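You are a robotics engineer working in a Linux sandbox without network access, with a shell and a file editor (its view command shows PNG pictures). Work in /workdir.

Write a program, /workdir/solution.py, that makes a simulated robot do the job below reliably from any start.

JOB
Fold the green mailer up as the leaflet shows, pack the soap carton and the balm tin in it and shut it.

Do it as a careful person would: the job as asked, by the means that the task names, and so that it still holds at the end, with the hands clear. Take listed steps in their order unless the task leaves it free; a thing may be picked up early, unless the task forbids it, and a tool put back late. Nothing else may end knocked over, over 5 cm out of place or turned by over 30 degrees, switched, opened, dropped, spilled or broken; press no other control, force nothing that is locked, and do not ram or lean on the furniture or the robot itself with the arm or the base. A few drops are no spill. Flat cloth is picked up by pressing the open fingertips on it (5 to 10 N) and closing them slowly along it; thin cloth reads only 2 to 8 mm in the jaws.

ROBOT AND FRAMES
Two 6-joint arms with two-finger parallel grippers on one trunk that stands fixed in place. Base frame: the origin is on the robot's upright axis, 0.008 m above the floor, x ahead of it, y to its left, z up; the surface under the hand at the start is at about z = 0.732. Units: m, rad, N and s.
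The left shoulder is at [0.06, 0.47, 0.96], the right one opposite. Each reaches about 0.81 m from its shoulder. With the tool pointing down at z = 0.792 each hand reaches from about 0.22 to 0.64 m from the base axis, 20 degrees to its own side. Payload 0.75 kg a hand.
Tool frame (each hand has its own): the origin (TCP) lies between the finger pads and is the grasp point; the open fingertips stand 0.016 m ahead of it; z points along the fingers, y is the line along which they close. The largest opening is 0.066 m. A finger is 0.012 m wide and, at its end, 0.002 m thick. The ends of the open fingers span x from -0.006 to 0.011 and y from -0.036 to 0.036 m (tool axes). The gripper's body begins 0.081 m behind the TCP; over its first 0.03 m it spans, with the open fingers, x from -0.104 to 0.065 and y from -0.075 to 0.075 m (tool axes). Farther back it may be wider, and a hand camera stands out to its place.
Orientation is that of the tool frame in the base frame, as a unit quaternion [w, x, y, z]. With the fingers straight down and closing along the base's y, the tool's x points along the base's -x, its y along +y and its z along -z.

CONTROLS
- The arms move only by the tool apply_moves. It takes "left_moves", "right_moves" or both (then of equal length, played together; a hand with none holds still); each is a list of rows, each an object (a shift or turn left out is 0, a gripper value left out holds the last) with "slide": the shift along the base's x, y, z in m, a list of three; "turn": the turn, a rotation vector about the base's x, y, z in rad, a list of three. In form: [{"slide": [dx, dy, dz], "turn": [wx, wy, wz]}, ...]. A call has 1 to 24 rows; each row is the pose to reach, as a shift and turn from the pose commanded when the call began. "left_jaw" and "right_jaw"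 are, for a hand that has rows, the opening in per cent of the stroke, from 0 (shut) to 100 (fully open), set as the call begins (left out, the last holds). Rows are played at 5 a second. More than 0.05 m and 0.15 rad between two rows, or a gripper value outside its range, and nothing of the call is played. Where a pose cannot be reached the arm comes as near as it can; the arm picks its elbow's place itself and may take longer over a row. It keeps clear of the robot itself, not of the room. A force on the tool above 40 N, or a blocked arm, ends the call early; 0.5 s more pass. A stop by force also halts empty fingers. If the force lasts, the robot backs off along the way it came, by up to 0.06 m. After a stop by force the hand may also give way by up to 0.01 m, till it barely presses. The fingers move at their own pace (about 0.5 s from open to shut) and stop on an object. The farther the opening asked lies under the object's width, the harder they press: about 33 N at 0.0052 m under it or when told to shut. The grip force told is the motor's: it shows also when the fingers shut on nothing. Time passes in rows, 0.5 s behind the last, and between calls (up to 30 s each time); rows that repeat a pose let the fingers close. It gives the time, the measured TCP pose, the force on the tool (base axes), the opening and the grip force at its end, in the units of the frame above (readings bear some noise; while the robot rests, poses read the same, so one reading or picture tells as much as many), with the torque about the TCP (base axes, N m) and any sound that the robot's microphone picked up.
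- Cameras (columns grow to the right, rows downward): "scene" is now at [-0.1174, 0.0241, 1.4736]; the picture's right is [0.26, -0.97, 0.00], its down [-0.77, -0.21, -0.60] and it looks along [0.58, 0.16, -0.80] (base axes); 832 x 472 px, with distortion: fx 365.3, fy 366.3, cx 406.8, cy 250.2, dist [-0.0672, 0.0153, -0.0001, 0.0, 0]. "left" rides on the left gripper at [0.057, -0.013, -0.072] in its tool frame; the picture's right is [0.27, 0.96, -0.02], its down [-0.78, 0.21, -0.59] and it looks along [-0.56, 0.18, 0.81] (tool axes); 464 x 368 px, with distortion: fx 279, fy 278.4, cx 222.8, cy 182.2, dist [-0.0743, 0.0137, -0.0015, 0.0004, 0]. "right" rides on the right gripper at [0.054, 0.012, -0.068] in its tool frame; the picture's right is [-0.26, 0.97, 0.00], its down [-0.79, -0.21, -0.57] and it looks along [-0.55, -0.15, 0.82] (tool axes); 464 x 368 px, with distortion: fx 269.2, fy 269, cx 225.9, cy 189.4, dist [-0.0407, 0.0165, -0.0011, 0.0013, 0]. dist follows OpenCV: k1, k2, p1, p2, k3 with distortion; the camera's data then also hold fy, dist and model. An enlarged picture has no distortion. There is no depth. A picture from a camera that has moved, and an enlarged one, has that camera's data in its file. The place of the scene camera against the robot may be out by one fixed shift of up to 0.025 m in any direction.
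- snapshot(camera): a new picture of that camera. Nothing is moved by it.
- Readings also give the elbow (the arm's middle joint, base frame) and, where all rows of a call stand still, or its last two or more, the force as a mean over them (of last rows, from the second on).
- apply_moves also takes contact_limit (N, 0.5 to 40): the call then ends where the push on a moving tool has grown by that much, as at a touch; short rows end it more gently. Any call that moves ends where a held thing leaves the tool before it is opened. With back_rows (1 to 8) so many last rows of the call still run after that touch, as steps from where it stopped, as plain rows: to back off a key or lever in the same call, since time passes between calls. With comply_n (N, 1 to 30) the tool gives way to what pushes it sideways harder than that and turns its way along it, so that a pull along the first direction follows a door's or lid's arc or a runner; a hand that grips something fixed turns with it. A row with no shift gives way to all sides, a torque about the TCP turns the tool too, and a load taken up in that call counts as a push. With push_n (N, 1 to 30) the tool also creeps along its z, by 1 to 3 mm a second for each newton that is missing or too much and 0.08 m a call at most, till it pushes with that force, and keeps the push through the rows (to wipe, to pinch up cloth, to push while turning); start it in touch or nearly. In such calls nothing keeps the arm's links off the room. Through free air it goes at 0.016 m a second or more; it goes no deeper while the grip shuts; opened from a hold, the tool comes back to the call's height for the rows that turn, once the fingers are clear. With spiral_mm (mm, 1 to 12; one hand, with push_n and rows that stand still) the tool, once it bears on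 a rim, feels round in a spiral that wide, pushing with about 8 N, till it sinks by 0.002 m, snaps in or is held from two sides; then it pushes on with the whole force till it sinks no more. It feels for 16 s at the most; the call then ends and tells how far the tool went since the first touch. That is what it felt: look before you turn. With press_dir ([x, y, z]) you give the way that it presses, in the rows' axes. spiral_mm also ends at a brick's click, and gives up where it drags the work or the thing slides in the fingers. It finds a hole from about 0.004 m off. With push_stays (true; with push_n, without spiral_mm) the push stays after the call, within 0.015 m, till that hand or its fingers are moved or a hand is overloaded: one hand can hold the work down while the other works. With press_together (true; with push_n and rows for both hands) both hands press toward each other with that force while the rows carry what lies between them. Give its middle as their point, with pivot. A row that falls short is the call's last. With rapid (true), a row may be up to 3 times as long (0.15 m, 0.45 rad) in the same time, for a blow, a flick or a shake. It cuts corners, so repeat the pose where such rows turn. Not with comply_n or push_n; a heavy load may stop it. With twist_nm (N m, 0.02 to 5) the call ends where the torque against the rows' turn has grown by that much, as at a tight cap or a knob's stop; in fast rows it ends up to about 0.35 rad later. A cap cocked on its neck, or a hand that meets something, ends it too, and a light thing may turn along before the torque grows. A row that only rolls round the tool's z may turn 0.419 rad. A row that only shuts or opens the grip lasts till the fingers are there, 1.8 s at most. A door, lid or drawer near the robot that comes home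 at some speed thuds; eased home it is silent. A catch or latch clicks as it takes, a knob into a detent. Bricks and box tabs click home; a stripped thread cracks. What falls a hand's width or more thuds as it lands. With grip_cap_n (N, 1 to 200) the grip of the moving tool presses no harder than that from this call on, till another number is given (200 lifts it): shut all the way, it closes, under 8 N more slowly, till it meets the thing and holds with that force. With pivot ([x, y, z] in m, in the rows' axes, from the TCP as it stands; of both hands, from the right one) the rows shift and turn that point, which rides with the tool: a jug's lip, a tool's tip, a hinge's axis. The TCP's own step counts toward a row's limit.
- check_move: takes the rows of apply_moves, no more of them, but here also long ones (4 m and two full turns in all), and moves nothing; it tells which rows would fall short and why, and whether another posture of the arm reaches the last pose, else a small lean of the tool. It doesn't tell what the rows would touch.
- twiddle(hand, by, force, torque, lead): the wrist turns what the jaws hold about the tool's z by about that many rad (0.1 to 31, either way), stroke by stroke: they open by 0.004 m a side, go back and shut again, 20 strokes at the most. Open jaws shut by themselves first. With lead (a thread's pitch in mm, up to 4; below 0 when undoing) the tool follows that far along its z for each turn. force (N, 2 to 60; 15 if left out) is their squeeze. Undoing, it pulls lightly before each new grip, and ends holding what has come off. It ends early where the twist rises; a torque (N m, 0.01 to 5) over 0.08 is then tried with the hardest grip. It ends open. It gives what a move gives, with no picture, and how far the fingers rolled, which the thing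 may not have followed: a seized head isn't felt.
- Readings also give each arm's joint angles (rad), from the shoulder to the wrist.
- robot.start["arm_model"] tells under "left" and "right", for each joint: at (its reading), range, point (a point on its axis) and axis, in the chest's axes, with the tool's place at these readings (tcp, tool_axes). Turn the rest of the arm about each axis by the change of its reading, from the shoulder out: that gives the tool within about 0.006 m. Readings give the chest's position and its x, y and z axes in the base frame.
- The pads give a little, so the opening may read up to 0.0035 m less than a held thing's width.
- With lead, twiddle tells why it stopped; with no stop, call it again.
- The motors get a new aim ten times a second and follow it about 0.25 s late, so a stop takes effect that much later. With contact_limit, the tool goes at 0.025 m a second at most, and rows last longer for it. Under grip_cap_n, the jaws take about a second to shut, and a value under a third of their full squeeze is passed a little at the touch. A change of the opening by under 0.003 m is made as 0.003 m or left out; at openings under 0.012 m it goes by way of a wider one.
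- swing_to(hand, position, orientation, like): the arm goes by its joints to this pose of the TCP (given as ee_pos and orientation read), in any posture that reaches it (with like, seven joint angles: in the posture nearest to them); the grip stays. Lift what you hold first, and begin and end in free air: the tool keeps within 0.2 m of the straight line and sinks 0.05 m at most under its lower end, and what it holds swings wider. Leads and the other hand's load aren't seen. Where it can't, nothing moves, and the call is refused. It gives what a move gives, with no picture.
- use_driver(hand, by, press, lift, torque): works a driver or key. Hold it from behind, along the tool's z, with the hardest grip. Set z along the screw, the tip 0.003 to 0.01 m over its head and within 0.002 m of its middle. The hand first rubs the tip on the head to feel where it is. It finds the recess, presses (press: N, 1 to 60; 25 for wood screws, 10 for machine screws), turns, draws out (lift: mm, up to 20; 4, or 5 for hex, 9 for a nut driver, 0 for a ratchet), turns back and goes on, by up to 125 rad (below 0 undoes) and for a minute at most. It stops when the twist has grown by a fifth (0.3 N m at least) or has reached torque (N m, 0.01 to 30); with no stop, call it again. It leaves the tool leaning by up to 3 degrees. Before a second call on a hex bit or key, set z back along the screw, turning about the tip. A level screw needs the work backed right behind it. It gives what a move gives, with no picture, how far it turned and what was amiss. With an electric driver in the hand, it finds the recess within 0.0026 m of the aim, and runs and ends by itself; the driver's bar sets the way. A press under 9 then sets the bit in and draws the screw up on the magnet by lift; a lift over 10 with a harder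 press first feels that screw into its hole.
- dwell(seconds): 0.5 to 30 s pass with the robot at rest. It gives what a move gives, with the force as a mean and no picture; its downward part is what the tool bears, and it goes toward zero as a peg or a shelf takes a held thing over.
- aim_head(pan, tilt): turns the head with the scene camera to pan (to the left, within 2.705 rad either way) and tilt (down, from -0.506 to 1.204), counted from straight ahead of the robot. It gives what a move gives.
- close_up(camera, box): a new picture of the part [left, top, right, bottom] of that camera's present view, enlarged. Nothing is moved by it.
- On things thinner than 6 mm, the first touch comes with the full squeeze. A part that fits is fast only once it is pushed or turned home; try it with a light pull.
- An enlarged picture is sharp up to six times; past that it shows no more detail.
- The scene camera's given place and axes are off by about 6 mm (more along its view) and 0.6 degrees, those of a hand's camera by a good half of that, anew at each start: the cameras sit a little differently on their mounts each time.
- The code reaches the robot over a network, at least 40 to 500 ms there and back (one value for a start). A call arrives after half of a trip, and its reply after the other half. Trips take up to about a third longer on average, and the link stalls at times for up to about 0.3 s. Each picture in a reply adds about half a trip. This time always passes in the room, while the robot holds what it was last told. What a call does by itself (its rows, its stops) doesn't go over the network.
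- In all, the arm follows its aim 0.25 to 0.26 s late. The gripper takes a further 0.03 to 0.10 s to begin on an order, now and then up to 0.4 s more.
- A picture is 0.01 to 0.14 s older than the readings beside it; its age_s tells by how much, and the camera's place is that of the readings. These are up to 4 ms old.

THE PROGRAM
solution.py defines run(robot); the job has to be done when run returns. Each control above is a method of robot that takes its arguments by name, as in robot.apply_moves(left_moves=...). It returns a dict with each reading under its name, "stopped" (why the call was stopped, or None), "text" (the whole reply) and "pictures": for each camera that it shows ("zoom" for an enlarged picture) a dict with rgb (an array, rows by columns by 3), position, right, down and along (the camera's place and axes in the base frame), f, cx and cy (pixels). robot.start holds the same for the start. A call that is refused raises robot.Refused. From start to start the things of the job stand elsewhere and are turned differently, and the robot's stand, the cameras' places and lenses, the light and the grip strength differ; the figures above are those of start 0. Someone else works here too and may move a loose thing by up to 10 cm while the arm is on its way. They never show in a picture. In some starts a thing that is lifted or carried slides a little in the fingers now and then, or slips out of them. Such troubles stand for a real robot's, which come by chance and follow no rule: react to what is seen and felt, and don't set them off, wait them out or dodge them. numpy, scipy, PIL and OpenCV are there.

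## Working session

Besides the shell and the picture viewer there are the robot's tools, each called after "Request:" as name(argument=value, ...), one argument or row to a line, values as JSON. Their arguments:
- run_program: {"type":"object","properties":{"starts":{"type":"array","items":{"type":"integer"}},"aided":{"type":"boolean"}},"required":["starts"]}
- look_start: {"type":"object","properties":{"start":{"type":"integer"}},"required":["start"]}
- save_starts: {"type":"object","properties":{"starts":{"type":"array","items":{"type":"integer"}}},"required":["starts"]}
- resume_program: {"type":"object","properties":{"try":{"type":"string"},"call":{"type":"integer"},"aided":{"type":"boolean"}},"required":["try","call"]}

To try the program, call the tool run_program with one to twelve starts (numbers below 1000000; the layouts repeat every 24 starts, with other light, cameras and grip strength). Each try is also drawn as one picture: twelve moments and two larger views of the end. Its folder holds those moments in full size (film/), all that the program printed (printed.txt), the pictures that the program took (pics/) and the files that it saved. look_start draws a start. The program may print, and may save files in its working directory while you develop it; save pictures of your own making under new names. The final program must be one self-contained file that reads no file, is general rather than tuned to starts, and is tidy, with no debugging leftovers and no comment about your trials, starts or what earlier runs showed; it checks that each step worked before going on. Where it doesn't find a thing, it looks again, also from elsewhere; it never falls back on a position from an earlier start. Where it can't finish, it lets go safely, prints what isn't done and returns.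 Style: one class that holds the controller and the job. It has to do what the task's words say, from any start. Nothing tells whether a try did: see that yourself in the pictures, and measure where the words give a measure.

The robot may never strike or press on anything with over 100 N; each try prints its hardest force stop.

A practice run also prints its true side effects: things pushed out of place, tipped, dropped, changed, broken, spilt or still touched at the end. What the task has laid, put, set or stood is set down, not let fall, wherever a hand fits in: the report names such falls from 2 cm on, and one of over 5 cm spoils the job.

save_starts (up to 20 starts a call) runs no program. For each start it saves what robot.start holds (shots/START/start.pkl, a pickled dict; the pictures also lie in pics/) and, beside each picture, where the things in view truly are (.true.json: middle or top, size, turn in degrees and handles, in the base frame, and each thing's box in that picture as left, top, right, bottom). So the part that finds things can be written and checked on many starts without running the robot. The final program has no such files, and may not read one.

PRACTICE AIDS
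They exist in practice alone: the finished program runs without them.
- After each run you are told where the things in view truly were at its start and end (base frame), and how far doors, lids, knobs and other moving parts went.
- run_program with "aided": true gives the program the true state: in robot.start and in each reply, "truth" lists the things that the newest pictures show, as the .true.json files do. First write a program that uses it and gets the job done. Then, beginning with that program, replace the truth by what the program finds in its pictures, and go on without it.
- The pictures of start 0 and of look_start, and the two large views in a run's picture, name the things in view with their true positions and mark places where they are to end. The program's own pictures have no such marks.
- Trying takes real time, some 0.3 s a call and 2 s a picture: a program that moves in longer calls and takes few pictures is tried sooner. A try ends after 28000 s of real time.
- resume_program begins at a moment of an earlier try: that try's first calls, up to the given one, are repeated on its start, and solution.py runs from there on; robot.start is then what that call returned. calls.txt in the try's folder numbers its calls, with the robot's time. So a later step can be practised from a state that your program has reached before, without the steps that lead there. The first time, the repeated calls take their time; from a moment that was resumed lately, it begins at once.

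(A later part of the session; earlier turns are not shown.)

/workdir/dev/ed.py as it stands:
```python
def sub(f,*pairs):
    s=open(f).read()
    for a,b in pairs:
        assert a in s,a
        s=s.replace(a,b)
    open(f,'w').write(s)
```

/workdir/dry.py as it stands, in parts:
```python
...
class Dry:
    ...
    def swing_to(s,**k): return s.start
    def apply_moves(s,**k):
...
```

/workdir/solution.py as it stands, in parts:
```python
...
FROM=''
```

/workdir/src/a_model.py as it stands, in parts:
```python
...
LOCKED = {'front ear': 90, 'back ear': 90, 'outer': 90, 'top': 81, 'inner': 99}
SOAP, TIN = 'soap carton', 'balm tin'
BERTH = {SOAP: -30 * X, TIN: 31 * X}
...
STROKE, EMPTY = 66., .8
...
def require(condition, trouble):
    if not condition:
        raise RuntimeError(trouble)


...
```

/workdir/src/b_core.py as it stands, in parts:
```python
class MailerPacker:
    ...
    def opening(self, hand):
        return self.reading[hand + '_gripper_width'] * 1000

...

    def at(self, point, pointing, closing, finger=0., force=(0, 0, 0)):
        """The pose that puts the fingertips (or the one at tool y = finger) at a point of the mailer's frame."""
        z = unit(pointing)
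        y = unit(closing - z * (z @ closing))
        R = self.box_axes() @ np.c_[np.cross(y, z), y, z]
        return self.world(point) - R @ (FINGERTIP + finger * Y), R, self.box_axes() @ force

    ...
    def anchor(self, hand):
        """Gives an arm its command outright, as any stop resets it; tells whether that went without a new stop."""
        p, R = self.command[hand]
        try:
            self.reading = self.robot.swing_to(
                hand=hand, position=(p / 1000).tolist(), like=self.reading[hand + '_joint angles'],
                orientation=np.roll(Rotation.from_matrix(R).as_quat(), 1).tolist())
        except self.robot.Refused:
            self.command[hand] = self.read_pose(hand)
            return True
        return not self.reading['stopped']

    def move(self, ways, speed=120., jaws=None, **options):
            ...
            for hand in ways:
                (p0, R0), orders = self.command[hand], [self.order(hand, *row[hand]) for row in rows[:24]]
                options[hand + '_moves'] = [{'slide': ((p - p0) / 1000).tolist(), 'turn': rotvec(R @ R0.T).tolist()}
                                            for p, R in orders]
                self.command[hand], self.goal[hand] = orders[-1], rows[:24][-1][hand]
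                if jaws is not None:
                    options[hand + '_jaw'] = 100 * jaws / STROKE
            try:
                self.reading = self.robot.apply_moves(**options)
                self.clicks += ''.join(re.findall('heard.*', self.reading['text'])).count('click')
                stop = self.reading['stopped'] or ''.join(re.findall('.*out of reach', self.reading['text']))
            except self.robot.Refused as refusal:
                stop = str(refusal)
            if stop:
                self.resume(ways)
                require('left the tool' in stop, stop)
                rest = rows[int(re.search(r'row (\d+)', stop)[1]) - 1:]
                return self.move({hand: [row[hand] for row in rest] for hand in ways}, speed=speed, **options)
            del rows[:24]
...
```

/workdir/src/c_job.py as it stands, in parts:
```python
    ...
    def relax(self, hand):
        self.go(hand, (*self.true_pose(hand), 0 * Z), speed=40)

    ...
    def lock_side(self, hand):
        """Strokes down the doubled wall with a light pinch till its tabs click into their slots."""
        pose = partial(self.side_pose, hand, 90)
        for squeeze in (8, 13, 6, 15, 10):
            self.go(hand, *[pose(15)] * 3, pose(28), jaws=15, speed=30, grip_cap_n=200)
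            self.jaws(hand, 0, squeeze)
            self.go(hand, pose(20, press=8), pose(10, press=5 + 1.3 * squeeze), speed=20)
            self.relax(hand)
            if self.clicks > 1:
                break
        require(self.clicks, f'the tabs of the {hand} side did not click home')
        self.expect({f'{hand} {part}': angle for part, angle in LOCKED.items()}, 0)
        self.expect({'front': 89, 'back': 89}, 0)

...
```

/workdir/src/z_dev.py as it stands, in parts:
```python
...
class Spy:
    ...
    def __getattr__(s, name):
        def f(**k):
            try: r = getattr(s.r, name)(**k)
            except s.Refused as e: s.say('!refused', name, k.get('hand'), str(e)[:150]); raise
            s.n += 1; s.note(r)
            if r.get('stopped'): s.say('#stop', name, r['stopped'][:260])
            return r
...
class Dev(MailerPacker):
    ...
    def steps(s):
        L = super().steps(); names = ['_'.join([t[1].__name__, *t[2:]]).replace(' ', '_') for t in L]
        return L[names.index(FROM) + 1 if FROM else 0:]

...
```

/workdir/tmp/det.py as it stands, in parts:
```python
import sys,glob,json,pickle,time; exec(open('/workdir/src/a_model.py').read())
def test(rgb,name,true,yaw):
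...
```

```bash
cd /workdir; for d in runs/07[5-9]_* runs/08*; do [ -f $d/log.txt ] && awk -v d=${d#runs/} '/===== pinch_/{on=1; side=$3} /===== fold_/{on=0} /Trouble/{on=0} on && (/relax/ || /heard/){print d, side, $0}' $d/log.txt | sed -E 's/ e[-0-9,]+ F[-0-9,]+//; s/M[-0-9,t]+//; s/[LR][bf]E=[0-9]+ //g' | cut -c1-170; done | head -150
```

```text
076_start10 pinch_right 262 lock_side r 92,-1,9 w9.2 g14  Lo=8 Ri=100 Ro=90 Rt=80 b=89 !heard: click, click
076_start10 pinch_right 263 relax r 93,0,8 w8.6 g13  Lo=8 Ri=100 Ro=90 Rt=80 b=89
076_start10 pinch_left 291 relax l -92,9,14 w11.9 g5  Li=108 Lo=90 Lt=69 b=89 f=88
076_start10 pinch_left 294 lock_side l -92,7,13 w8.9 g18  Li=100 Lo=90 Lt=80 b=89 f=88 !heard: click, click
076_start10 pinch_left 295 relax l -92,11,18 w8.9 g17  Li=100 Lo=90 Lt=81 b=89 f=89
078_start1 pinch_right 298 lock_side r 94,0,6 w9.0 g10  Lo=7 Ri=100 Ro=90 Rt=80 b=89 !heard: click, click
078_start1 pinch_right 299 relax r 94,2,6 w9.0 g9  Lo=7 Ri=100 Ro=90 Rt=80 b=89
078_start1 pinch_left 326 lock_side l -92,-4,6 w9.0 g11  Li=99 Lo=90 Lt=81 b=89 f=89 !heard: click, click
078_start1 pinch_left 327 relax l -92,-3,6 w8.7 g11  Li=99 Lo=90 Lt=81 b=89 f=89
078_start3 pinch_right 282 relax r 83,3,7 w13.9 g6  Lo=8 Ri=107 Ro=90 Rt=70 b=89
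078_start3 pinch_right 285 lock_side r 86,1,9 w9.7 g13  Lo=8 Ri=100 Ro=90 Rt=81 b=89 f=87 !heard: click, click
078_start3 pinch_right 286 relax r 83,3,6 w8.9 g12  Lo=8 Ri=100 Ro=90 Rt=81 b=89 f=87
078_start3 pinch_left 314 relax l -84,-4,9 w13.7 g6  Li=106 Lo=90 Lt=70 b=89 f=88
078_start3 pinch_left 317 lock_side l -88,-6,11 w8.7 g18  Li=99 Lo=90 Lt=81 b=89 f=88 !heard: click, click
078_start3 pinch_left 318 relax l -87,-4,12 w8.6 g17  Li=99 Lo=90 Lt=81 b=89 f=88
078_start5 pinch_right 306 lock_side r 92,-3,5 w9.5 g8  Lo=8 Ri=100 Ro=90 Rt=81 b=88 !heard: click, click
078_start5 pinch_right 307 relax r 92,-1,5 w9.2 g6  Lo=8 Ri=100 Ro=90 Rt=81 b=88
078_start5 pinch_left 335 relax l -89,0,8 w14.3 g7  Li=105 Lo=90 Lt=70 b=88 f=88
078_start5 pinch_left 338 lock_side l -92,-1,6 w9.0 g12  Li=98 Lo=90 Lt=82 b=89 f=89 !heard: click, click
078_start5 pinch_left 339 relax l -92,2,9 w8.7 g11  Li=98 Lo=90 Lt=82 b=89 f=89
080_start0 pinch_right 248 relax r 93,-1,5 w10.1 g13  Lo=9 Ri=100 Ro=90 Rt=80 b=88
080_start0 pinch_right 251 lock_side r 92,-1,5 w9.5 g12  Lo=9 Ri=100 Ro=90 Rt=81 b=88 !heard: click, click
080_start0 pinch_right 252 relax r 92,0,5 w9.4 g12  Lo=9 Ri=100 Ro=90 Rt=81 b=88
080_start0 pinch_left 280 lock_side l -91,-3,6 w9.2 g6  Li=99 Lo=90 Lt=81 b=89 f=89 !heard: click, click
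080_start0 pinch_left 281 relax l -91,-2,7 w9.2 g6  Li=99 Lo=90 Lt=81 b=89 f=89
080_start2 pinch_right 326 relax r 83,84,47 w16.8 g6  Lo=7 Ri=91 Ro=89 Rt=78 b=89
080_start2 pinch_right 330 relax r 86,76,34 w9.5 g14  Lo=7 Ri=111 Ro=90 Rt=69 b=90
080_start2 pinch_right 334 relax r 83,87,49 w13.7 g5  Lo=7 Ri=106 Ro=90 Rt=70 b=89
080_start2 pinch_right 338 relax r 84,87,48 w10.5 g16  Lo=7 Ri=104 Ro=90 Rt=76 b=90
080_start2 pinch_right 342 relax r 82,80,45 w11.2 g12  Lo=7 Ri=100 Ro=90 Rt=80 b=90 !heard: click, click
080_start2 pinch_left 391 relax l -90,-32,23 w16.6 g8  Li=100 Lo=89 Lt=73 f=88
080_start2 pinch_left 391 !tight relax lq4 -0.01
080_start2 pinch_left 394 jaws l -90,-3,25 w8.5 g21  Li=100 Lo=90 Lt=81 f=88 !heard: click, click
080_start2 pinch_left 396 relax l -89,-3,7 w8.9 g12  Li=96 Lo=90 Lt=84 f=89
080_start4 pinch_right 264 lock_side r 93,1,9 w9.5 g18  Lo=7 Ri=100 Ro=90 Rt=80 b=89 !heard: click, click
080_start4 pinch_right 265 relax r 94,3,8 w8.7 g15  Lo=7 Ri=100 Ro=90 Rt=80 b=89
080_start4 pinch_left 293 relax l -91,-6,6 w9.5 g16  Li=103 Lo=90 Lt=77 b=89 f=88
080_start4 pinch_left 296 lock_side l -91,-3,5 w8.7 g12  Li=98 Lo=90 Lt=82 b=89 f=89 !heard: click, click
080_start4 pinch_left 297 relax l -91,-2,6 w8.7 g11  Li=98 Lo=90 Lt=82 b=89 f=89
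080_start6 pinch_right 263 lock_side r 93,1,11 w9.5 g15  Lo=8 Ri=100 Ro=90 Rt=80 b=88 !heard: click, click
080_start6 pinch_right 264 relax r 94,2,10 w8.8 g13  Lo=8 Ri=100 Ro=90 Rt=80 b=88
080_start6 pinch_left 290 jaws l -93,3,27 w8.7 g17  Li=99 Lo=90 Lt=81 b=89 !heard: click, click
080_start6 pinch_left 292 relax l -93,0,6 w9.0 g7  Li=97 Lo=90 Lt=83 b=89 f=89
080_start7 pinch_right 270 lock_side r 91,0,17 w9.2 g18  Lo=8 Ri=100 Ro=90 Rt=80 b=89 !heard: click, click
080_start7 pinch_right 271 relax r 91,0,15 w8.9 g17  Lo=8 Ri=100 Ro=90 Rt=80 b=89
080_start7 pinch_left 299 relax l -91,-2,8 w12.7 g6  Li=107 Lo=90 Lt=70 b=89 f=88
080_start7 pinch_left 302 lock_side l -93,2,8 w9.2 g14  Li=100 Lo=90 Lt=81 b=89 f=89 !heard: click, click
080_start7 pinch_left 303 relax l -93,2,8 w8.7 g12  Li=100 Lo=90 Lt=81 b=89 f=89
080_start8 pinch_right 275 relax r 92,-2,5 w10.1 g5  Lo=8 RW=8 Ri=101 Ro=90 Rt=79 b=89
080_start8 pinch_right 278 lock_side r 92,0,4 w9.5 g11  Lo=8 RW=8 Ri=99 Ro=90 Rt=81 b=89 !heard: click, click
080_start8 pinch_right 279 relax r 91,4,5 w9.0 g13  Lo=8 RW=8 Ri=99 Ro=90 Rt=81 b=89
080_start8 pinch_left 308 relax l -91,-4,7 w10.1 g10  Li=110 Lo=90 Lt=69 b=89 f=89
080_start8 pinch_left 311 lock_side l -90,-1,6 w8.7 g12  Li=98 Lo=90 Lt=83 b=89 f=89 !heard: click, click
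080_start8 pinch_left 312 relax l -90,0,7 w8.7 g12  Li=98 Lo=90 Lt=83 b=89 f=89
083_start11 pinch_right 315 lock_side r 92,2,13 w9.2 g19  Lo=9 Ri=100 Ro=90 Rt=80 b=88 !heard: click, click
083_start11 pinch_right 316 relax r 92,3,12 w8.6 g16  Lo=9 Ri=100 Ro=90 Rt=80 b=88
083_start11 pinch_left 346 relax l -91,-5,6 w11.7 g6  Li=108 Lo=90 Lt=70 b=88 f=88
083_start11 pinch_left 349 lock_side l -92,3,17 w9.1 g20  Li=99 Lo=90 Lt=82 b=88 f=89 !heard: click, click
083_start11 pinch_left 350 relax l -92,3,16 w8.5 g18  Li=99 Lo=90 Lt=82 b=89 f=89
083_start12 pinch_right 260 relax r 91,-3,6 w10.5 g7  Lo=8 Ri=101 Ro=90 Rt=80 b=88
083_start12 pinch_right 263 lock_side r 91,-2,5 w10.1 g11  Lo=8 Ri=100 Ro=90 Rt=81 b=88 !heard: click, click
083_start12 pinch_right 264 relax r 91,-1,6 w10.1 g13  Lo=8 Ri=100 Ro=90 Rt=81 b=88
083_start12 pinch_left 293 lock_side l -91,-3,6 w9.0 g6  Li=99 Lo=90 Lt=81 b=89 f=89 !heard: click, click
083_start12 pinch_left 294 relax l -91,-3,5 w9.0 g6  Li=99 Lo=90 Lt=81 b=89 f=89
083_start13 pinch_right 280 lock_side r 91,-4,5 w10.2 g13  Lo=8 Ri=100 Ro=90 Rt=81 b=88 !heard: click, click
083_start13 pinch_right 281 relax r 91,-2,7 w9.5 g11  Lo=8 Ri=100 Ro=90 Rt=81 b=88
083_start13 pinch_left 309 relax l -89,-5,7 w15.0 g6  Li=103 Lo=90 Lt=71 b=88 f=88
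083_start13 pinch_left 312 lock_side l -92,0,8 w9.2 g13  Li=99 Lo=90 Lt=81 b=89 f=89 !heard: click, click
083_start13 pinch_left 313 relax l -92,1,9 w8.8 g11  Li=99 Lo=90 Lt=81 b=89 f=89
083_start2 pinch_right 267 lock_side r 92,3,9 w9.5 g14  Lo=8 Ri=100 Ro=90 Rt=80 b=89 !heard: click, click
083_start2 pinch_right 268 relax r 92,4,8 w8.9 g12  Lo=8 Ri=100 Ro=90 Rt=80 b=89
083_start2 pinch_left 296 relax l -90,-5,8 w14.9 g6  Li=104 Lo=90 Lt=71 b=89 f=88
083_start2 pinch_left 299 lock_side l -92,-3,9 w8.5 g19  Li=99 Lo=90 Lt=81 b=89 f=89 !heard: click, click
083_start2 pinch_left 300 relax l -92,-1,9 w8.4 g19  Li=99 Lo=90 Lt=81 b=89 f=89
083_start5 pinch_right 326 relax r 91,-6,5 w9.8 g9  Lo=8 Ri=102 Ro=90 Rt=78 b=88
083_start5 pinch_right 329 lock_side r 92,-3,4 w9.0 g12  Lo=8 Ri=100 Ro=90 Rt=80 b=88 f=87 !heard: click, click
083_start5 pinch_right 330 relax r 92,-3,5 w8.7 g12  Lo=8 Ri=100 Ro=90 Rt=80 b=88 f=87
083_start5 pinch_left 358 relax l -88,-1,6 w14.6 g6  Li=104 Lo=90 Lt=71 b=88 f=88
083_start5 pinch_left 361 lock_side l -91,1,7 w9.2 g14  Li=98 Lo=90 Lt=83 b=89 f=89 !heard: click, click
083_start5 pinch_left 362 relax l -91,2,8 w8.7 g12  Li=98 Lo=90 Lt=83 b=89 f=89
083_start9 pinch_right 256 lock_side r 92,-1,5 w9.1 g9  Lo=8 Ri=100 Ro=90 Rt=80 b=88 f=88 !heard: click, click
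083_start9 pinch_right 257 relax r 92,1,6 w8.9 g8  Lo=8 Ri=100 Ro=90 Rt=80 b=88 f=88
083_start9 pinch_left 286 lock_side l -92,-1,7 w9.2 g6  Li=98 Lo=90 Lt=82 b=89 f=89 !heard: click, click
083_start9 pinch_left 287 relax l -92,-1,8 w9.0 g6  Li=98 Lo=90 Lt=82 b=89 f=89
088_start104 pinch_right 260 lock_side r 92,-1,12 w9.6 g17  Lo=8 Ri=101 Ro=90 Rt=80 b=87 !heard: click, click
088_start104 pinch_right 261 relax r 93,-1,12 w9.1 g16  Lo=8 Ri=100 Ro=90 Rt=80 b=87
088_start104 pinch_left 289 relax l -89,-2,8 w14.8 g6  Li=104 Lo=90 Lt=71 b=88 f=88
088_start104 pinch_left 292 lock_side l -91,-2,8 w9.1 g14  Li=100 Lo=90 Lt=81 b=89 f=89 !heard: click, click
088_start104 pinch_left 293 relax l -91,0,9 w8.6 g12  Li=100 Lo=90 Lt=81 b=89 f=89
088_start25 pinch_right 290 lock_side r 91,-3,7 w9.9 g12  Lo=8 Ri=99 Ro=90 Rt=81 b=89 !heard: click, click
088_start25 pinch_right 291 relax r 92,-4,5 w9.2 g10  Lo=8 Ri=99 Ro=90 Rt=81 b=89
088_start25 pinch_left 322 relax l -91,5,17 w8.8 g13  Li=98 Lo=90 Lt=83 b=89 f=89
088_start25 pinch_left 326 relax l -91,2,9 w8.8 g12  Li=94 Lo=90 Lt=86 b=89 f=89
088_start25 pinch_left 330 relax l -91,7,17 w8.8 g13  Li=94 Lo=90 Lt=87 b=89 f=89
088_start25 pinch_left 334 relax l -91,0,10 w8.8 g14  Li=91 Lo=90 Lt=89 b=89 f=89
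088_start25 pinch_left 338 relax l -91,3,11 w8.8 g11  Li=90 Lo=90 Lt=90 b=89 f=89
088_start25 pinch_left 370 relax l -91,0,8 w8.8 g7  Li=89 Lo=90 Lt=91 f=89
088_start25 pinch_left 374 relax l -91,4,11 w8.8 g12  Li=88 Lo=90 Lt=92 f=90
088_start25 pinch_left 378 relax l -90,7,12 w8.8 g9  Li=89 Lo=90 Lt=92 b=90
088_start25 pinch_left 382 relax l -90,2,9 w8.6 g14  Li=87 Lo=90 Lt=93 f=90
088_start25 pinch_left 386 relax l -90,1,9 w8.8 g10  Li=87 Lo=90 Lt=93 f=90
088_start25 pinch_left 418 relax l -89,7,19 w8.6 g15  Li=88 Lo=90 Lt=93 f=90
088_start25 pinch_left 422 relax l -89,4,10 w8.8 g11  Li=88 Lo=90 Lt=93 f=90
088_start25 pinch_left 426 relax l -90,0,8 w9.0 g5  Li=88 Lo=90 Lt=93 f=90
088_start25 pinch_left 430 relax l -89,4,10 w8.6 g13  Li=86 Lo=90 Lt=95 f=90
088_start25 pinch_left 434 relax l -89,3,9 w8.8 g10  Li=86 Lo=90 Lt=95 f=90
088_start25 pinch_left 466 relax l -89,4,9 w9.0 g7  Li=86 Lo=90 Lt=94 f=90
088_start25 pinch_left 470 relax l -89,7,11 w8.8 g12  Li=86 Lo=90 Lt=94 f=90
088_start25 pinch_left 474 relax l -89,4,11 w8.8 g9  Li=87 Lo=90 Lt=93 f=90
088_start25 pinch_left 478 relax l -89,5,11 w8.8 g13  Li=86 Lo=90 Lt=94 f=90
088_start25 pinch_left 482 relax l -89,8,19 w8.8 g14  Li=87 Lo=90 Lt=94 f=90
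088_start27 pinch_right 278 lock_side r 91,-2,6 w9.3 g7  Lo=8 Ri=99 Ro=90 Rt=81 b=88 !heard: click, click
088_start27 pinch_right 279 relax r 91,-1,6 w9.2 g8  Lo=8 Ri=99 Ro=90 Rt=81 b=88
088_start27 pinch_left 307 relax l -88,-1,11 w14.9 g7  Li=103 Lo=90 Lt=71 b=88 f=88
088_start27 pinch_left 310 lock_side l -91,1,13 w9.3 g13  Li=99 Lo=90 Lt=82 b=89 f=89 !heard: click, click
088_start27 pinch_left 311 relax l -91,2,12 w8.7 g12  Li=99 Lo=90 Lt=82 b=89 f=89
088_start34 pinch_right 272 lock_side r 93,-2,6 w10.5 g6  Lo=8 Ri=100 Ro=90 Rt=81 b=87 !heard: click, click
088_start34 pinch_right 273 relax r 92,1,7 w10.3 g6  Lo=8 Ri=100 Ro=90 Rt=81 b=87
088_start34 pinch_left 304 relax l -91,4,12 w8.6 g12  Li=98 Lo=90 Lt=82 b=89 f=89
088_start34 pinch_left 308 relax l -91,2,10 w8.6 g12  Li=95 Lo=90 Lt=86 b=89 f=89
088_start34 pinch_left 312 relax l -91,3,12 w8.9 g10  Li=94 Lo=90 Lt=86 b=89 f=89
088_start34 pinch_left 316 relax l -91,3,11 w8.6 g13  Li=92 Lo=90 Lt=88 b=89 f=89
088_start34 pinch_left 320 relax l -91,0,8 w8.9 g8  Li=92 Lo=90 Lt=89 b=89 f=90
088_start34 pinch_left 352 relax l -91,4,14 w8.6 g12  Li=91 Lo=90 Lt=89 f=90
088_start34 pinch_left 356 relax l -91,2,10 w8.6 g12  Li=90 Lo=90 Lt=90 f=90
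088_start34 pinch_left 360 relax l -91,0,8 w9.2 g4  Li=90 Lo=90 Lt=91 f=90
088_start34 pinch_left 364 relax l -91,4,12 w8.6 g14  Li=89 Lo=90 Lt=92 f=90
088_start34 pinch_left 368 relax l -91,1,8 w8.9 g8  Li=89 Lo=90 Lt=92 f=90
088_start34 pinch_left 400 relax l -93,-2,7 w8.9 g7  Li=88 Lo=90 Lt=92 f=90
088_start34 pinch_left 404 relax l -93,0,8 w8.6 g11  Li=88 Lo=90 Lt=92 f=90
088_start34 pinch_left 408 relax l -93,-1,8 w9.2 g5  Li=88 Lo=90 Lt=93 f=90
088_start34 pinch_left 412 relax l -92,2,11 w8.6 g14  Li=87 Lo=90 Lt=93 f=90
088_start34 pinch_left 416 relax l -92,-2,7 w8.9 g10  Li=87 Lo=90 Lt=93 f=90
088_start34 pinch_left 448 relax l -92,-1,8 w8.9 g7  Li=87 Lo=90 Lt=93 f=90
088_start34 pinch_left 452 relax l -92,0,10 w8.6 g12  Li=86 Lo=90 Lt=94 f=90
088_start34 pinch_left 456 relax l -92,-1,8 w9.2 g4  Li=87 Lo=90 Lt=94 f=90
088_start34 pinch_left 460 relax l -91,1,12 w8.6 g14  Li=87 Lo=90 Lt=94 f=90
088_start34 pinch_left 464 relax l -92,-1,9 w8.9 g9  Li=87 Lo=90 Lt=93 f=90
088_start48 pinch_right 297 lock_side r 90,-1,7 w10.3 g12  Lo=8 Ri=100 Ro=90 Rt=80 b=89 !heard: click, click
088_start48 pinch_right 298 relax r 89,-1,6 w9.7 g10  Lo=8 Ri=100 Ro=90 Rt=80 b=89
088_start48 pinch_left 326 relax l -89,-1,10 w15.4 g5  Li=102 Lo=90 Lt=72 b=89 f=88
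088_start48 pinch_left 329 lock_side l -92,1,10 w8.8 g13  Li=97 Lo=90 Lt=83 b=89 f=89 !heard: click, click
088_start48 pinch_left 330 relax l -92,1,10 w8.8 g13  Li=97 Lo=90 Lt=83 b=89 f=89
088_start55 pinch_right 295 lock_side r 92,1,7 w9.5 g13  Lo=8 Ri=99 Ro=90 Rt=81 b=88 !heard: click, click
088_start55 pinch_right 296 relax r 91,2,7 w8.8 g12  Lo=8 Ri=99 Ro=90 Rt=81 b=88
088_start55 pinch_left 324 relax l -89,-3,7 w15.0 g6  Li=103 Lo=90 Lt=71 b=88 f=88
088_start55 pinch_left 327 lock_side l -92,-3,7 w9.0 g12  Li=98 Lo=90 Lt=82 b=89 f=89 !heard: click, click
088_start55 pinch_left 328 relax l -92,-1,7 w8.8 g11  Li=98 Lo=90 Lt=82 b=89 f=89
```

```bash
cd /workdir; python3 - <<'E'
import sys; sys.path.insert(0,'dev')
from ed import sub
sub('src/b_core.py',
("""    def at(self, point, pointing""","""    def call(self, control, **arguments):
        \"\"\"Uses a control that gives readings, and counts the clicks heard meanwhile.\"\"\"
        self.reading = control(**arguments)
        self.clicks += ''.join(re.findall('heard.*', self.reading['text'])).count('click')

    def at(self, point, pointing"""),
("""            self.reading = self.robot.swing_to(
                hand=hand, position=(p / 1000).tolist(), like=self.reading[hand + '_joint angles'],
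                orientation=np.roll(Rotation.from_matrix(R).as_quat(), 1).tolist())
""","""            self.call(self.robot.swing_to, hand=hand, position=(p / 1000).tolist(), like=self.reading[hand + '_joint angles'],
                      orientation=np.roll(Rotation.from_matrix(R).as_quat(), 1).tolist())
"""),
("""                self.reading = self.robot.apply_moves(**options)
                self.clicks += ''.join(re.findall('heard.*', self.reading['text'])).count('click')
""","""                self.call(self.robot.apply_moves, **options)
"""))
sub('src/c_job.py',
("""        require(self.clicks, f'the tabs of the {hand} side did not click home')""",
"""        require(self.clicks or self.opening(hand) < LOCKED_WALL, f'the tabs of the {hand} side did not click home')"""))
sub('src/a_model.py',
("""SOAP, TIN = ""","""LOCKED_WALL = 9.4
SOAP, TIN = """))
sub('src/z_dev.py',
("""            if r.get('stopped'): s.say""","""            if name != 'apply_moves' and 'heard' in r.get('text', ''): s.say('!heard in', name, re.findall('heard.*', r['text']))
            if r.get('stopped'): s.say"""),
("""        return L[names.index(FROM) + 1 if FROM else 0:]""","""        if FROM.startswith('pinch_'):
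            h = FROM[6:]; return [('lock', s.lock_side, h)] + L[names.index(f'fold_{h}_side') + 1:]
        return L[names.index(FROM) + 1 if FROM else 0:]"""))
E
./mk a1 088_34 pinch_left
```

```text
088_start34 call 444
```

```bash
cd /workdir; cat > solution.py <<'E'
def run(robot):
    print(robot.start['text'][:1500])
    r = robot.dwell(seconds=1)
    print(r['text'][:600])
E
```

```text
(no output)
```

Request:
resume_program(
  try="088_start34",
  call=298,
)

```text
start 34: the program ran to its end; ended at 654 s after 1 calls; force stops 0; side effects: order box is still touched; order box right side is still touched; order box right inner is still touched; picture: runs/089_start34/film.png
truly, at the start (base frame, m): green mailer middle [0.331, 0.165, 0.737], turned -88.0 degrees; soap carton middle [0.331, -0.12, 0.755], turned 168.0 degrees; green mailer inside top [0.335, 0.165, 0.738], turned -88.0 degrees; balm tin middle [0.357, -0.193, 0.754], turned -92.0 degrees; green mailer back wall middle [0.419, 0.168, 0.737], turned to -0.0 degrees (shut 90.0, open 0.0); green mailer left back ear middle [0.414, 0.283, 0.737], turned to 0.0 degrees (shut 90.0, open 0.0); green mailer left outer wall middle [0.327, 0.29, 0.737], turned to -0.0 degrees (shut 90.0, open 0.0); green mailer left wall top middle [0.326, 0.325, 0.737], turned to 0.0 degrees (shut 90.0, open 0.0); green mailer front wall middle [0.243, 0.163, 0.737], turned to 0.0 degrees (shut 90.0, open 0.0); green mailer lid middle [0.505, 0.17, 0.737], turned to -0.0 degrees (shut 90.0, open 0.0); green mailer left front ear middle [0.241, 0.277, 0.737], turned to -0.0 degrees (shut 90.0, open 0.0); green mailer left lid wing middle [0.502, 0.275, 0.737], turned to 0.0 degrees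 (shut 90.0, open 0.0); green mailer left inner wall middle [0.325, 0.359, 0.737], turned to 0.0 degrees (shut 90.0, open 0.0); green mailer right back ear middle [0.421, 0.053, 0.737], turned to 0.0 degrees (shut 90.0, open 0.0); green mailer right outer wall middle [0.335, 0.04, 0.737], turned to -0.0 degrees (shut 90.0, open 0.0); green mailer right front ear middle [0.248, 0.048, 0.737], turned to -0.0 degrees (shut 90.0, open 0.0)
truly, at the end (base frame, m): green mailer middle [0.397, 0.109, 0.737], turned -97.0 degrees; soap carton middle [0.331, -0.12, 0.755], turned 168.0 degrees; green mailer inside top [0.401, 0.109, 0.738], turned -97.0 degrees; balm tin middle [0.357, -0.193, 0.754], turned -92.0 degrees; green mailer left inner wall middle [0.408, 0.195, 0.77], turned to 98.9 degrees (shut 90.0, open 0.0); green mailer left outer wall middle [0.409, 0.202, 0.769], turned to 89.6 degrees (shut 90.0, open 0.0); green mailer right back ear middle [0.419, 0.016, 0.768], turned to 89.5 degrees (shut 90.0, open 0.0); green mailer left wall top middle [0.409, 0.199, 0.801], turned to 80.3 degrees (shut 90.0, open 0.0); green mailer right outer wall middle [0.386, 0.016, 0.769], turned to 89.8 degrees (shut 90.0, open 0.0); green mailer right inner wall middle [0.387, 0.023, 0.77], turned to 99.6 degrees (shut 90.0, open 0.0); green mailer left front ear middle [0.376, 0.203, 0.768], turned to 89.5 degrees (shut 90.0, open 0.0); green mailer left back ear middle [0.441, 0.194, 0.768], turned to 89.5 degrees (shut 90.0, open 0.0); green mailer right wall top middle [0.386, 0.02, 0.801], turned to 80.7 degrees (shut 90.0, open 0.0); green mailer right front ear middle [0.354, 0.024, 0.768], turned to 89.5 degrees (shut 90.0, open 0.0); green mailer back wall middle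 [0.455, 0.102, 0.769], turned to 87.7 degrees (shut 90.0, open 0.0); green mailer front wall middle [0.34, 0.116, 0.768], turned to 87.8 degrees (shut 90.0, open 0.0)
truly, parts that move: green mailer back wall turns from 90 (shut) to 0 (open) degrees: -0 at the start, -0.1 to 135.9 on the way, 87.7 at the end; green mailer left back ear turns from 90 (shut) to 0 (open) degrees: 0 at the start, -1.8 to 143.7 on the way, 89.5 at the end; green mailer left outer wall turns from 90 (shut) to 0 (open) degrees: -0 at the start, -0 to 90.4 on the way, 89.6 at the end; green mailer left wall top turns from 90 (shut) to 0 (open) degrees: 0 at the start, -0.1 to 99.3 on the way, 80.3 at the end; green mailer front wall turns from 90 (shut) to 0 (open) degrees: 0 at the start, 0 to 139.8 on the way, 87.8 at the end; green mailer lid turns from 90 (shut) to 0 (open) degrees: -0 at the start, -46.7 to 12.4 on the way, -25 at the end; green mailer left front ear turns from 90 (shut) to 0 (open) degrees: -0 at the start, -7 to 159.3 on the way, 89.5 at the end; green mailer left lid wing turns from 90 (shut) to 0 (open) degrees: 0 at the start, 0 to 0.2 on the way, 0.2 at the end
clock: 652.7
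left_ee_pos: [0.397, 0.1781, 0.782]
left_orientation: [0.212, 0.067, 0.974, -0.033]
left_contact_force: [0.5, 0.8, 1.1]
left_moment: [-0.11, 0.05, 0.06]
left_gripper_width: 0.0151
left_grasp_force: 0.0
left_joint angles: [0.819, 0.473, 0.0, 2.007, -0.688, 0.377, 1.288]
left_elbow: [0.1889, 0.332, 1.2001]
right_ee_pos: [0.4136, 0.018, 0.7568]
right_orientation: [0.195, 0.047, 0.979, -0.019]
right_contact_force: [1.3, 3.3, 0.4]
right_moment: [-0.09, 0.17, -0.12]
right_gripper_width: 0.0092
right_grasp_force: 6.9
right_joint angles: [1.063, 1.073, 0.0, 0.873, -0.417, 1.089, 1.335]
right_elbow: [0.2018, -0.215, 1.051]
left joints allow a turn about the tool's z of: [4.363, -1.745]
chest position: [0.0001, 0.0001, 0.9598]
chest axes: [[1.0, 0.0, 0.0], [0.0, 1.0, 0.0], [0.0, 0.0, 1.0]]
head pan, tilt: [-0.267, 1.147]
stopped in row 6 (left hand): the held thing left the tool; the commanded pose is now the measured one
clock: 654.2
left_ee_pos: [0.397, 0.1781, 0.782]
left_orientation: [0.212, 0.068, 0.974, -0.034]
left_contact_force: [-0.2, 0.8, 0.8]
left_mean force: [0.01, 0.67, 0.95]
left_moment: [-0.13, 0.05, 0.09]
left_gripper_width: 0.0151
left_grasp_force: 0.0
left_joint angles: [0.819, 0.473, 0.0, 2.007, -0.688, 0.377, 1.288]
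left_elbow: [0.1889, 0.332, 1.2001]
right_ee_pos: [0.4136, 0.018, 0.7568]
right_orientation: [0.195, 0.047, 0.979, -0.019]
right_contact_force: [1.9, 3.2, 0.9]
right_mean force: [1.63, 3.05, 0.87]
right_moment: [-0.11, 0.19, -0.12]
right_gripper_width: 0.0092
right_grasp_force: 7
```

```bash
cd /workdir; cat > solution.py <<'E'
def run(robot):
    print([k for k in robot.start])
    r = robot.dwell(seconds=1)
    print(r['text'][-200:])
    r = robot.apply_moves(left_moves=[{}])
    print(r['text'][-200:])
E
```

```text
(no output)
```

Request:
resume_program(
  try="088_start34",
  call=298,
)

```text
start 34: the program ran to its end; ended at 655 s after 2 calls; force stops 0; side effects: order box is still touched; order box right side is still touched; order box right inner is still touched; picture: runs/090_start34/film.png
truly, at the start (base frame, m): green mailer middle [0.331, 0.165, 0.737], turned -88.0 degrees; soap carton middle [0.331, -0.12, 0.755], turned 168.0 degrees; green mailer inside top [0.335, 0.165, 0.738], turned -88.0 degrees; balm tin middle [0.357, -0.193, 0.754], turned -92.0 degrees; green mailer back wall middle [0.419, 0.168, 0.737], turned to -0.0 degrees (shut 90.0, open 0.0); green mailer left back ear middle [0.414, 0.283, 0.737], turned to 0.0 degrees (shut 90.0, open 0.0); green mailer left outer wall middle [0.327, 0.29, 0.737], turned to -0.0 degrees (shut 90.0, open 0.0); green mailer left wall top middle [0.326, 0.325, 0.737], turned to 0.0 degrees (shut 90.0, open 0.0); green mailer front wall middle [0.243, 0.163, 0.737], turned to 0.0 degrees (shut 90.0, open 0.0); green mailer lid middle [0.505, 0.17, 0.737], turned to -0.0 degrees (shut 90.0, open 0.0); green mailer left front ear middle [0.241, 0.277, 0.737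], turned to -0.0 degrees (shut 90.0, open 0.0); green mailer left lid wing middle [0.502, 0.275, 0.737], turned to 0.0 degrees (shut 90.0, open 0.0); green mailer left inner wall middle [0.325, 0.359, 0.737], turned to 0.0 degrees (shut 90.0, open 0.0); green mailer right back ear middle [0.421, 0.053, 0.737], turned to 0.0 degrees (shut 90.0, open 0.0); green mailer right outer wall middle [0.335, 0.04, 0.737], turned to -0.0 degrees (shut 90.0, open 0.0); green mailer right front ear middle [0.248, 0.048, 0.737], turned to -0.0 degrees (shut 90.0, open 0.0)
truly, at the end (base frame, m): green mailer middle [0.397, 0.109, 0.737], turned -97.0 degrees; soap carton middle [0.331, -0.12, 0.755], turned 168.0 degrees; green mailer inside top [0.401, 0.109, 0.738], turned -97.0 degrees; balm tin middle [0.357, -0.193, 0.754], turned -92.0 degrees; green mailer left inner wall middle [0.408, 0.195, 0.77], turned to 98.9 degrees (shut 90.0, open 0.0); green mailer left outer wall middle [0.409, 0.202, 0.769], turned to 89.6 degrees (shut 90.0, open 0.0); green mailer left wall top middle [0.409, 0.199, 0.801], turned to 80.4 degrees (shut 90.0, open 0.0); green mailer right outer wall middle [0.386, 0.016, 0.769], turned to 89.8 degrees (shut 90.0, open 0.0); green mailer right inner wall middle [0.387, 0.023, 0.77], turned to 99.6 degrees (shut 90.0, open 0.0); green mailer left front ear middle [0.377, 0.202, 0.768], turned to 89.5 degrees (shut 90.0, open 0.0); green mailer right wall top middle [0.386, 0.02, 0.801], turned to 80.7 degrees (shut 90.0, open 0.0); green mailer back wall middle [0.454, 0.102, 0.769], turned to 89.0 degrees (shut 90.0, open 0.0); green mailer front wall middle [0.341, 0.116, 0.768], turned to 89.1 degrees (shut 90.0, open 0.0); green mailer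 right lid wing middle [0.466, -0.006, 0.85], turned to -0.3 degrees (shut 90.0, open 0.0); green mailer left lid wing middle [0.492, 0.203, 0.85], turned to 0.2 degrees (shut 90.0, open 0.0); green mailer lid middle [0.479, 0.099, 0.849], turned to -25.0 degrees (shut 90.0, open 0.0)
truly, parts that move: green mailer back wall turns from 90 (shut) to 0 (open) degrees: -0 at the start, -0 to 89 on the way, 89 at the end; green mailer left back ear turns from 90 (shut) to 0 (open) degrees: 0 at the start, 0 to 0 on the way, 0 at the end; green mailer left outer wall turns from 90 (shut) to 0 (open) degrees: -0 at the start, -0 to 89.6 on the way, 89.6 at the end; green mailer left wall top turns from 90 (shut) to 0 (open) degrees: 0 at the start, 0 to 80.4 on the way, 80.4 at the end; green mailer front wall turns from 90 (shut) to 0 (open) degrees: 0 at the start, 0 to 89.1 on the way, 89.1 at the end; green mailer lid turns from 90 (shut) to 0 (open) degrees: -0 at the start, -25 to -0 on the way, -25 at the end; green mailer left front ear turns from 90 (shut) to 0 (open) degrees: -0 at the start, -0 to 89.5 on the way, 89.5 at the end; green mailer left lid wing turns from 90 (shut) to 0 (open) degrees: 0 at the start, 0 to 0.2 on the way, 0.2 at the end
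['stopped', 'text', 'clock', 'left_ee_pos', 'left_orientation', 'left_contact_force', 'left_moment', 'left_gripper_width', 'left_grasp_force', 'left_joint angles', 'left_elbow', 'right_ee_pos', 'right_orientation', 'right_contact_force', 'right_moment', 'right_gripper_width', 'right_grasp_force', 'right_joint angles', 'right_elbow', "left joints allow a turn about the tool's z of", 'chest position', 'chest axes', 'head pan, tilt', 'stopped in row 6 (left hand)', 'pictures', 'arm_model']
873, -0.417, 1.089, 1.335]
right_elbow: [0.2018, -0.215, 1.051]
chest position: [0.0001, 0.0001, 0.9598]
chest axes: [[1.0, 0.0, 0.0], [0.0, 1.0, 0.0], [0.0, 0.0, 1.0]]
head pan, tilt: [-0.267, 1.147]
turn about the tool's z of: [4.363, -1.745]
chest position: [0.0001, 0.0001, 0.9598]
chest axes: [[1.0, 0.0, 0.0], [0.0, 1.0, 0.0], [0.0, 0.0, 1.0]]
head pan, tilt: [-0.267, 1.147]
heard: click, click
```

```bash
cd /workdir; cat > solution.py <<'E'
def run(robot):
    s = robot.start
    for h in ('left', 'right'):
        r = robot.swing_to(hand=h, position=s[h + '_ee_pos'], orientation=s[h + '_orientation'], like=s[h + '_joint angles'])
        print(r['text'][-160:])
    r = robot.apply_moves(left_moves=[{}])
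    print(r['text'][-100:])
E
```

```text
(no output)
```

Request:
resume_program(
  try="088_start34",
  call=298,
)

```text
start 34: the program ran to its end; ended at 655 s after 3 calls; force stops 0; side effects: order box is still touched; order box right side is still touched; order box right inner is still touched; picture: runs/091_start34/film.png
truly, at the start (base frame, m): green mailer middle [0.331, 0.165, 0.737], turned -88.0 degrees; soap carton middle [0.331, -0.12, 0.755], turned 168.0 degrees; green mailer inside top [0.335, 0.165, 0.738], turned -88.0 degrees; balm tin middle [0.357, -0.193, 0.754], turned -92.0 degrees; green mailer back wall middle [0.419, 0.168, 0.737], turned to -0.0 degrees (shut 90.0, open 0.0); green mailer left back ear middle [0.414, 0.283, 0.737], turned to 0.0 degrees (shut 90.0, open 0.0); green mailer left outer wall middle [0.327, 0.29, 0.737], turned to -0.0 degrees (shut 90.0, open 0.0); green mailer left wall top middle [0.326, 0.325, 0.737], turned to 0.0 degrees (shut 90.0, open 0.0); green mailer front wall middle [0.243, 0.163, 0.737], turned to 0.0 degrees (shut 90.0, open 0.0); green mailer lid middle [0.505, 0.17, 0.737], turned to -0.0 degrees (shut 90.0, open 0.0); green mailer left front ear middle [0.241, 0.277, 0.737], turned to -0.0 degrees (shut 90.0, open 0.0); green mailer left lid wing middle [0.502, 0.275, 0.737], turned to 0.0 degrees (shut 90.0, open 0.0); green mailer left inner wall middle [0.325, 0.359, 0.737], turned to 0.0 degrees (shut 90.0, open 0.0); green mailer right back ear middle [0.421, 0.053, 0.737], turned to 0.0 degrees (shut 90.0, open 0.0); green mailer right outer wall middle [0.335, 0.04, 0.737], turned to -0.0 degrees (shut 90.0, open 0.0); green mailer right front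 ear middle [0.248, 0.048, 0.737], turned to -0.0 degrees (shut 90.0, open 0.0)
truly, at the end (base frame, m): green mailer middle [0.397, 0.109, 0.737], turned -97.0 degrees; soap carton middle [0.331, -0.12, 0.755], turned 168.0 degrees; green mailer inside top [0.401, 0.109, 0.738], turned -97.0 degrees; balm tin middle [0.357, -0.193, 0.754], turned -92.0 degrees; green mailer left inner wall middle [0.408, 0.195, 0.77], turned to 98.9 degrees (shut 90.0, open 0.0); green mailer left outer wall middle [0.409, 0.202, 0.769], turned to 89.6 degrees (shut 90.0, open 0.0); green mailer left wall top middle [0.409, 0.199, 0.801], turned to 80.4 degrees (shut 90.0, open 0.0); green mailer left front ear middle [0.377, 0.202, 0.768], turned to 89.5 degrees (shut 90.0, open 0.0); green mailer right outer wall middle [0.386, 0.016, 0.769], turned to 89.9 degrees (shut 90.0, open 0.0); green mailer right inner wall middle [0.387, 0.023, 0.77], turned to 99.6 degrees (shut 90.0, open 0.0); green mailer right wall top middle [0.386, 0.02, 0.801], turned to 80.7 degrees (shut 90.0, open 0.0); green mailer back wall middle [0.454, 0.102, 0.769], turned to 89.0 degrees (shut 90.0, open 0.0); green mailer front wall middle [0.341, 0.116, 0.768], turned to 89.1 degrees (shut 90.0, open 0.0); green mailer right lid wing middle [0.466, -0.006, 0.85], turned to -0.3 degrees (shut 90.0, open 0.0); green mailer left lid wing middle [0.492, 0.203, 0.85], turned to 0.2 degrees (shut 90.0, open 0.0); green mailer lid middle [0.479, 0.099, 0.849], turned to -25.0 degrees (shut 90.0, open 0.0)
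truly, parts that move: green mailer back wall turns from 90 (shut) to 0 (open) degrees: -0 at the start, -0 to 89 on the way, 89 at the end; green mailer left back ear turns from 90 (shut) to 0 (open) degrees: 0 at the start, 0 to 0 on the way, 0 at the end; green mailer left outer wall turns from 90 (shut) to 0 (open) degrees: -0 at the start, -0 to 89.6 on the way, 89.6 at the end; green mailer left wall top turns from 90 (shut) to 0 (open) degrees: 0 at the start, 0 to 80.4 on the way, 80.4 at the end; green mailer front wall turns from 90 (shut) to 0 (open) degrees: 0 at the start, 0 to 89.1 on the way, 89.1 at the end; green mailer lid turns from 90 (shut) to 0 (open) degrees: -0 at the start, -25 to -0 on the way, -25 at the end; green mailer left front ear turns from 90 (shut) to 0 (open) degrees: -0 at the start, -0 to 89.5 on the way, 89.5 at the end; green mailer left lid wing turns from 90 (shut) to 0 (open) degrees: 0 at the start, 0 to 0.2 on the way, 0.2 at the end
[0.2018, -0.215, 1.051]
chest position: [0.0001, 0.0001, 0.9598]
chest axes: [[1.0, 0.0, 0.0], [0.0, 1.0, 0.0], [0.0, 0.0, 1.0]]
head pan, tilt: [-0.267, 1.147]
018, -0.215, 1.051]
chest position: [0.0, 0.0001, 0.9598]
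chest axes: [[1.0, 0.0, 0.0002], [0.0, 1.0, 0.0], [-0.0002, 0.0, 1.0]]
head pan, tilt: [-0.267, 1.147]
, 0.0001], [0.0, 1.0, 0.0], [-0.0001, 0.0, 1.0]]
head pan, tilt: [-0.267, 1.147]
heard: click, click
```

```bash
cd /workdir; python3 - <<'E'
import sys; sys.path.insert(0,'dev')
from ed import sub
sub('src/c_job.py',
("""        pose = partial(self.side_pose, hand, 90)
        for squeeze""","""        pose, thinnest = partial(self.side_pose, hand, 90), STROKE
        for squeeze"""),
("""            self.relax(hand)
            if self.clicks > 1:""","""            self.relax(hand)
            thinnest = min(thinnest, self.opening(hand))
            if self.clicks > 1:"""),
("self.clicks or self.opening(hand) < LOCKED_WALL","self.clicks or thinnest < LOCKED_THICKNESS"))
sub('src/a_model.py',("LOCKED_WALL = 9.4","LOCKED_THICKNESS = 9.3"))
E
./mk a1; ./dr 3 2>&1 | tail -3
```

```text
 382 call left {'tuck/hull0': '1/20:0'} [-22.  -6. 131. -28.  48.  84.]
calls 384
```

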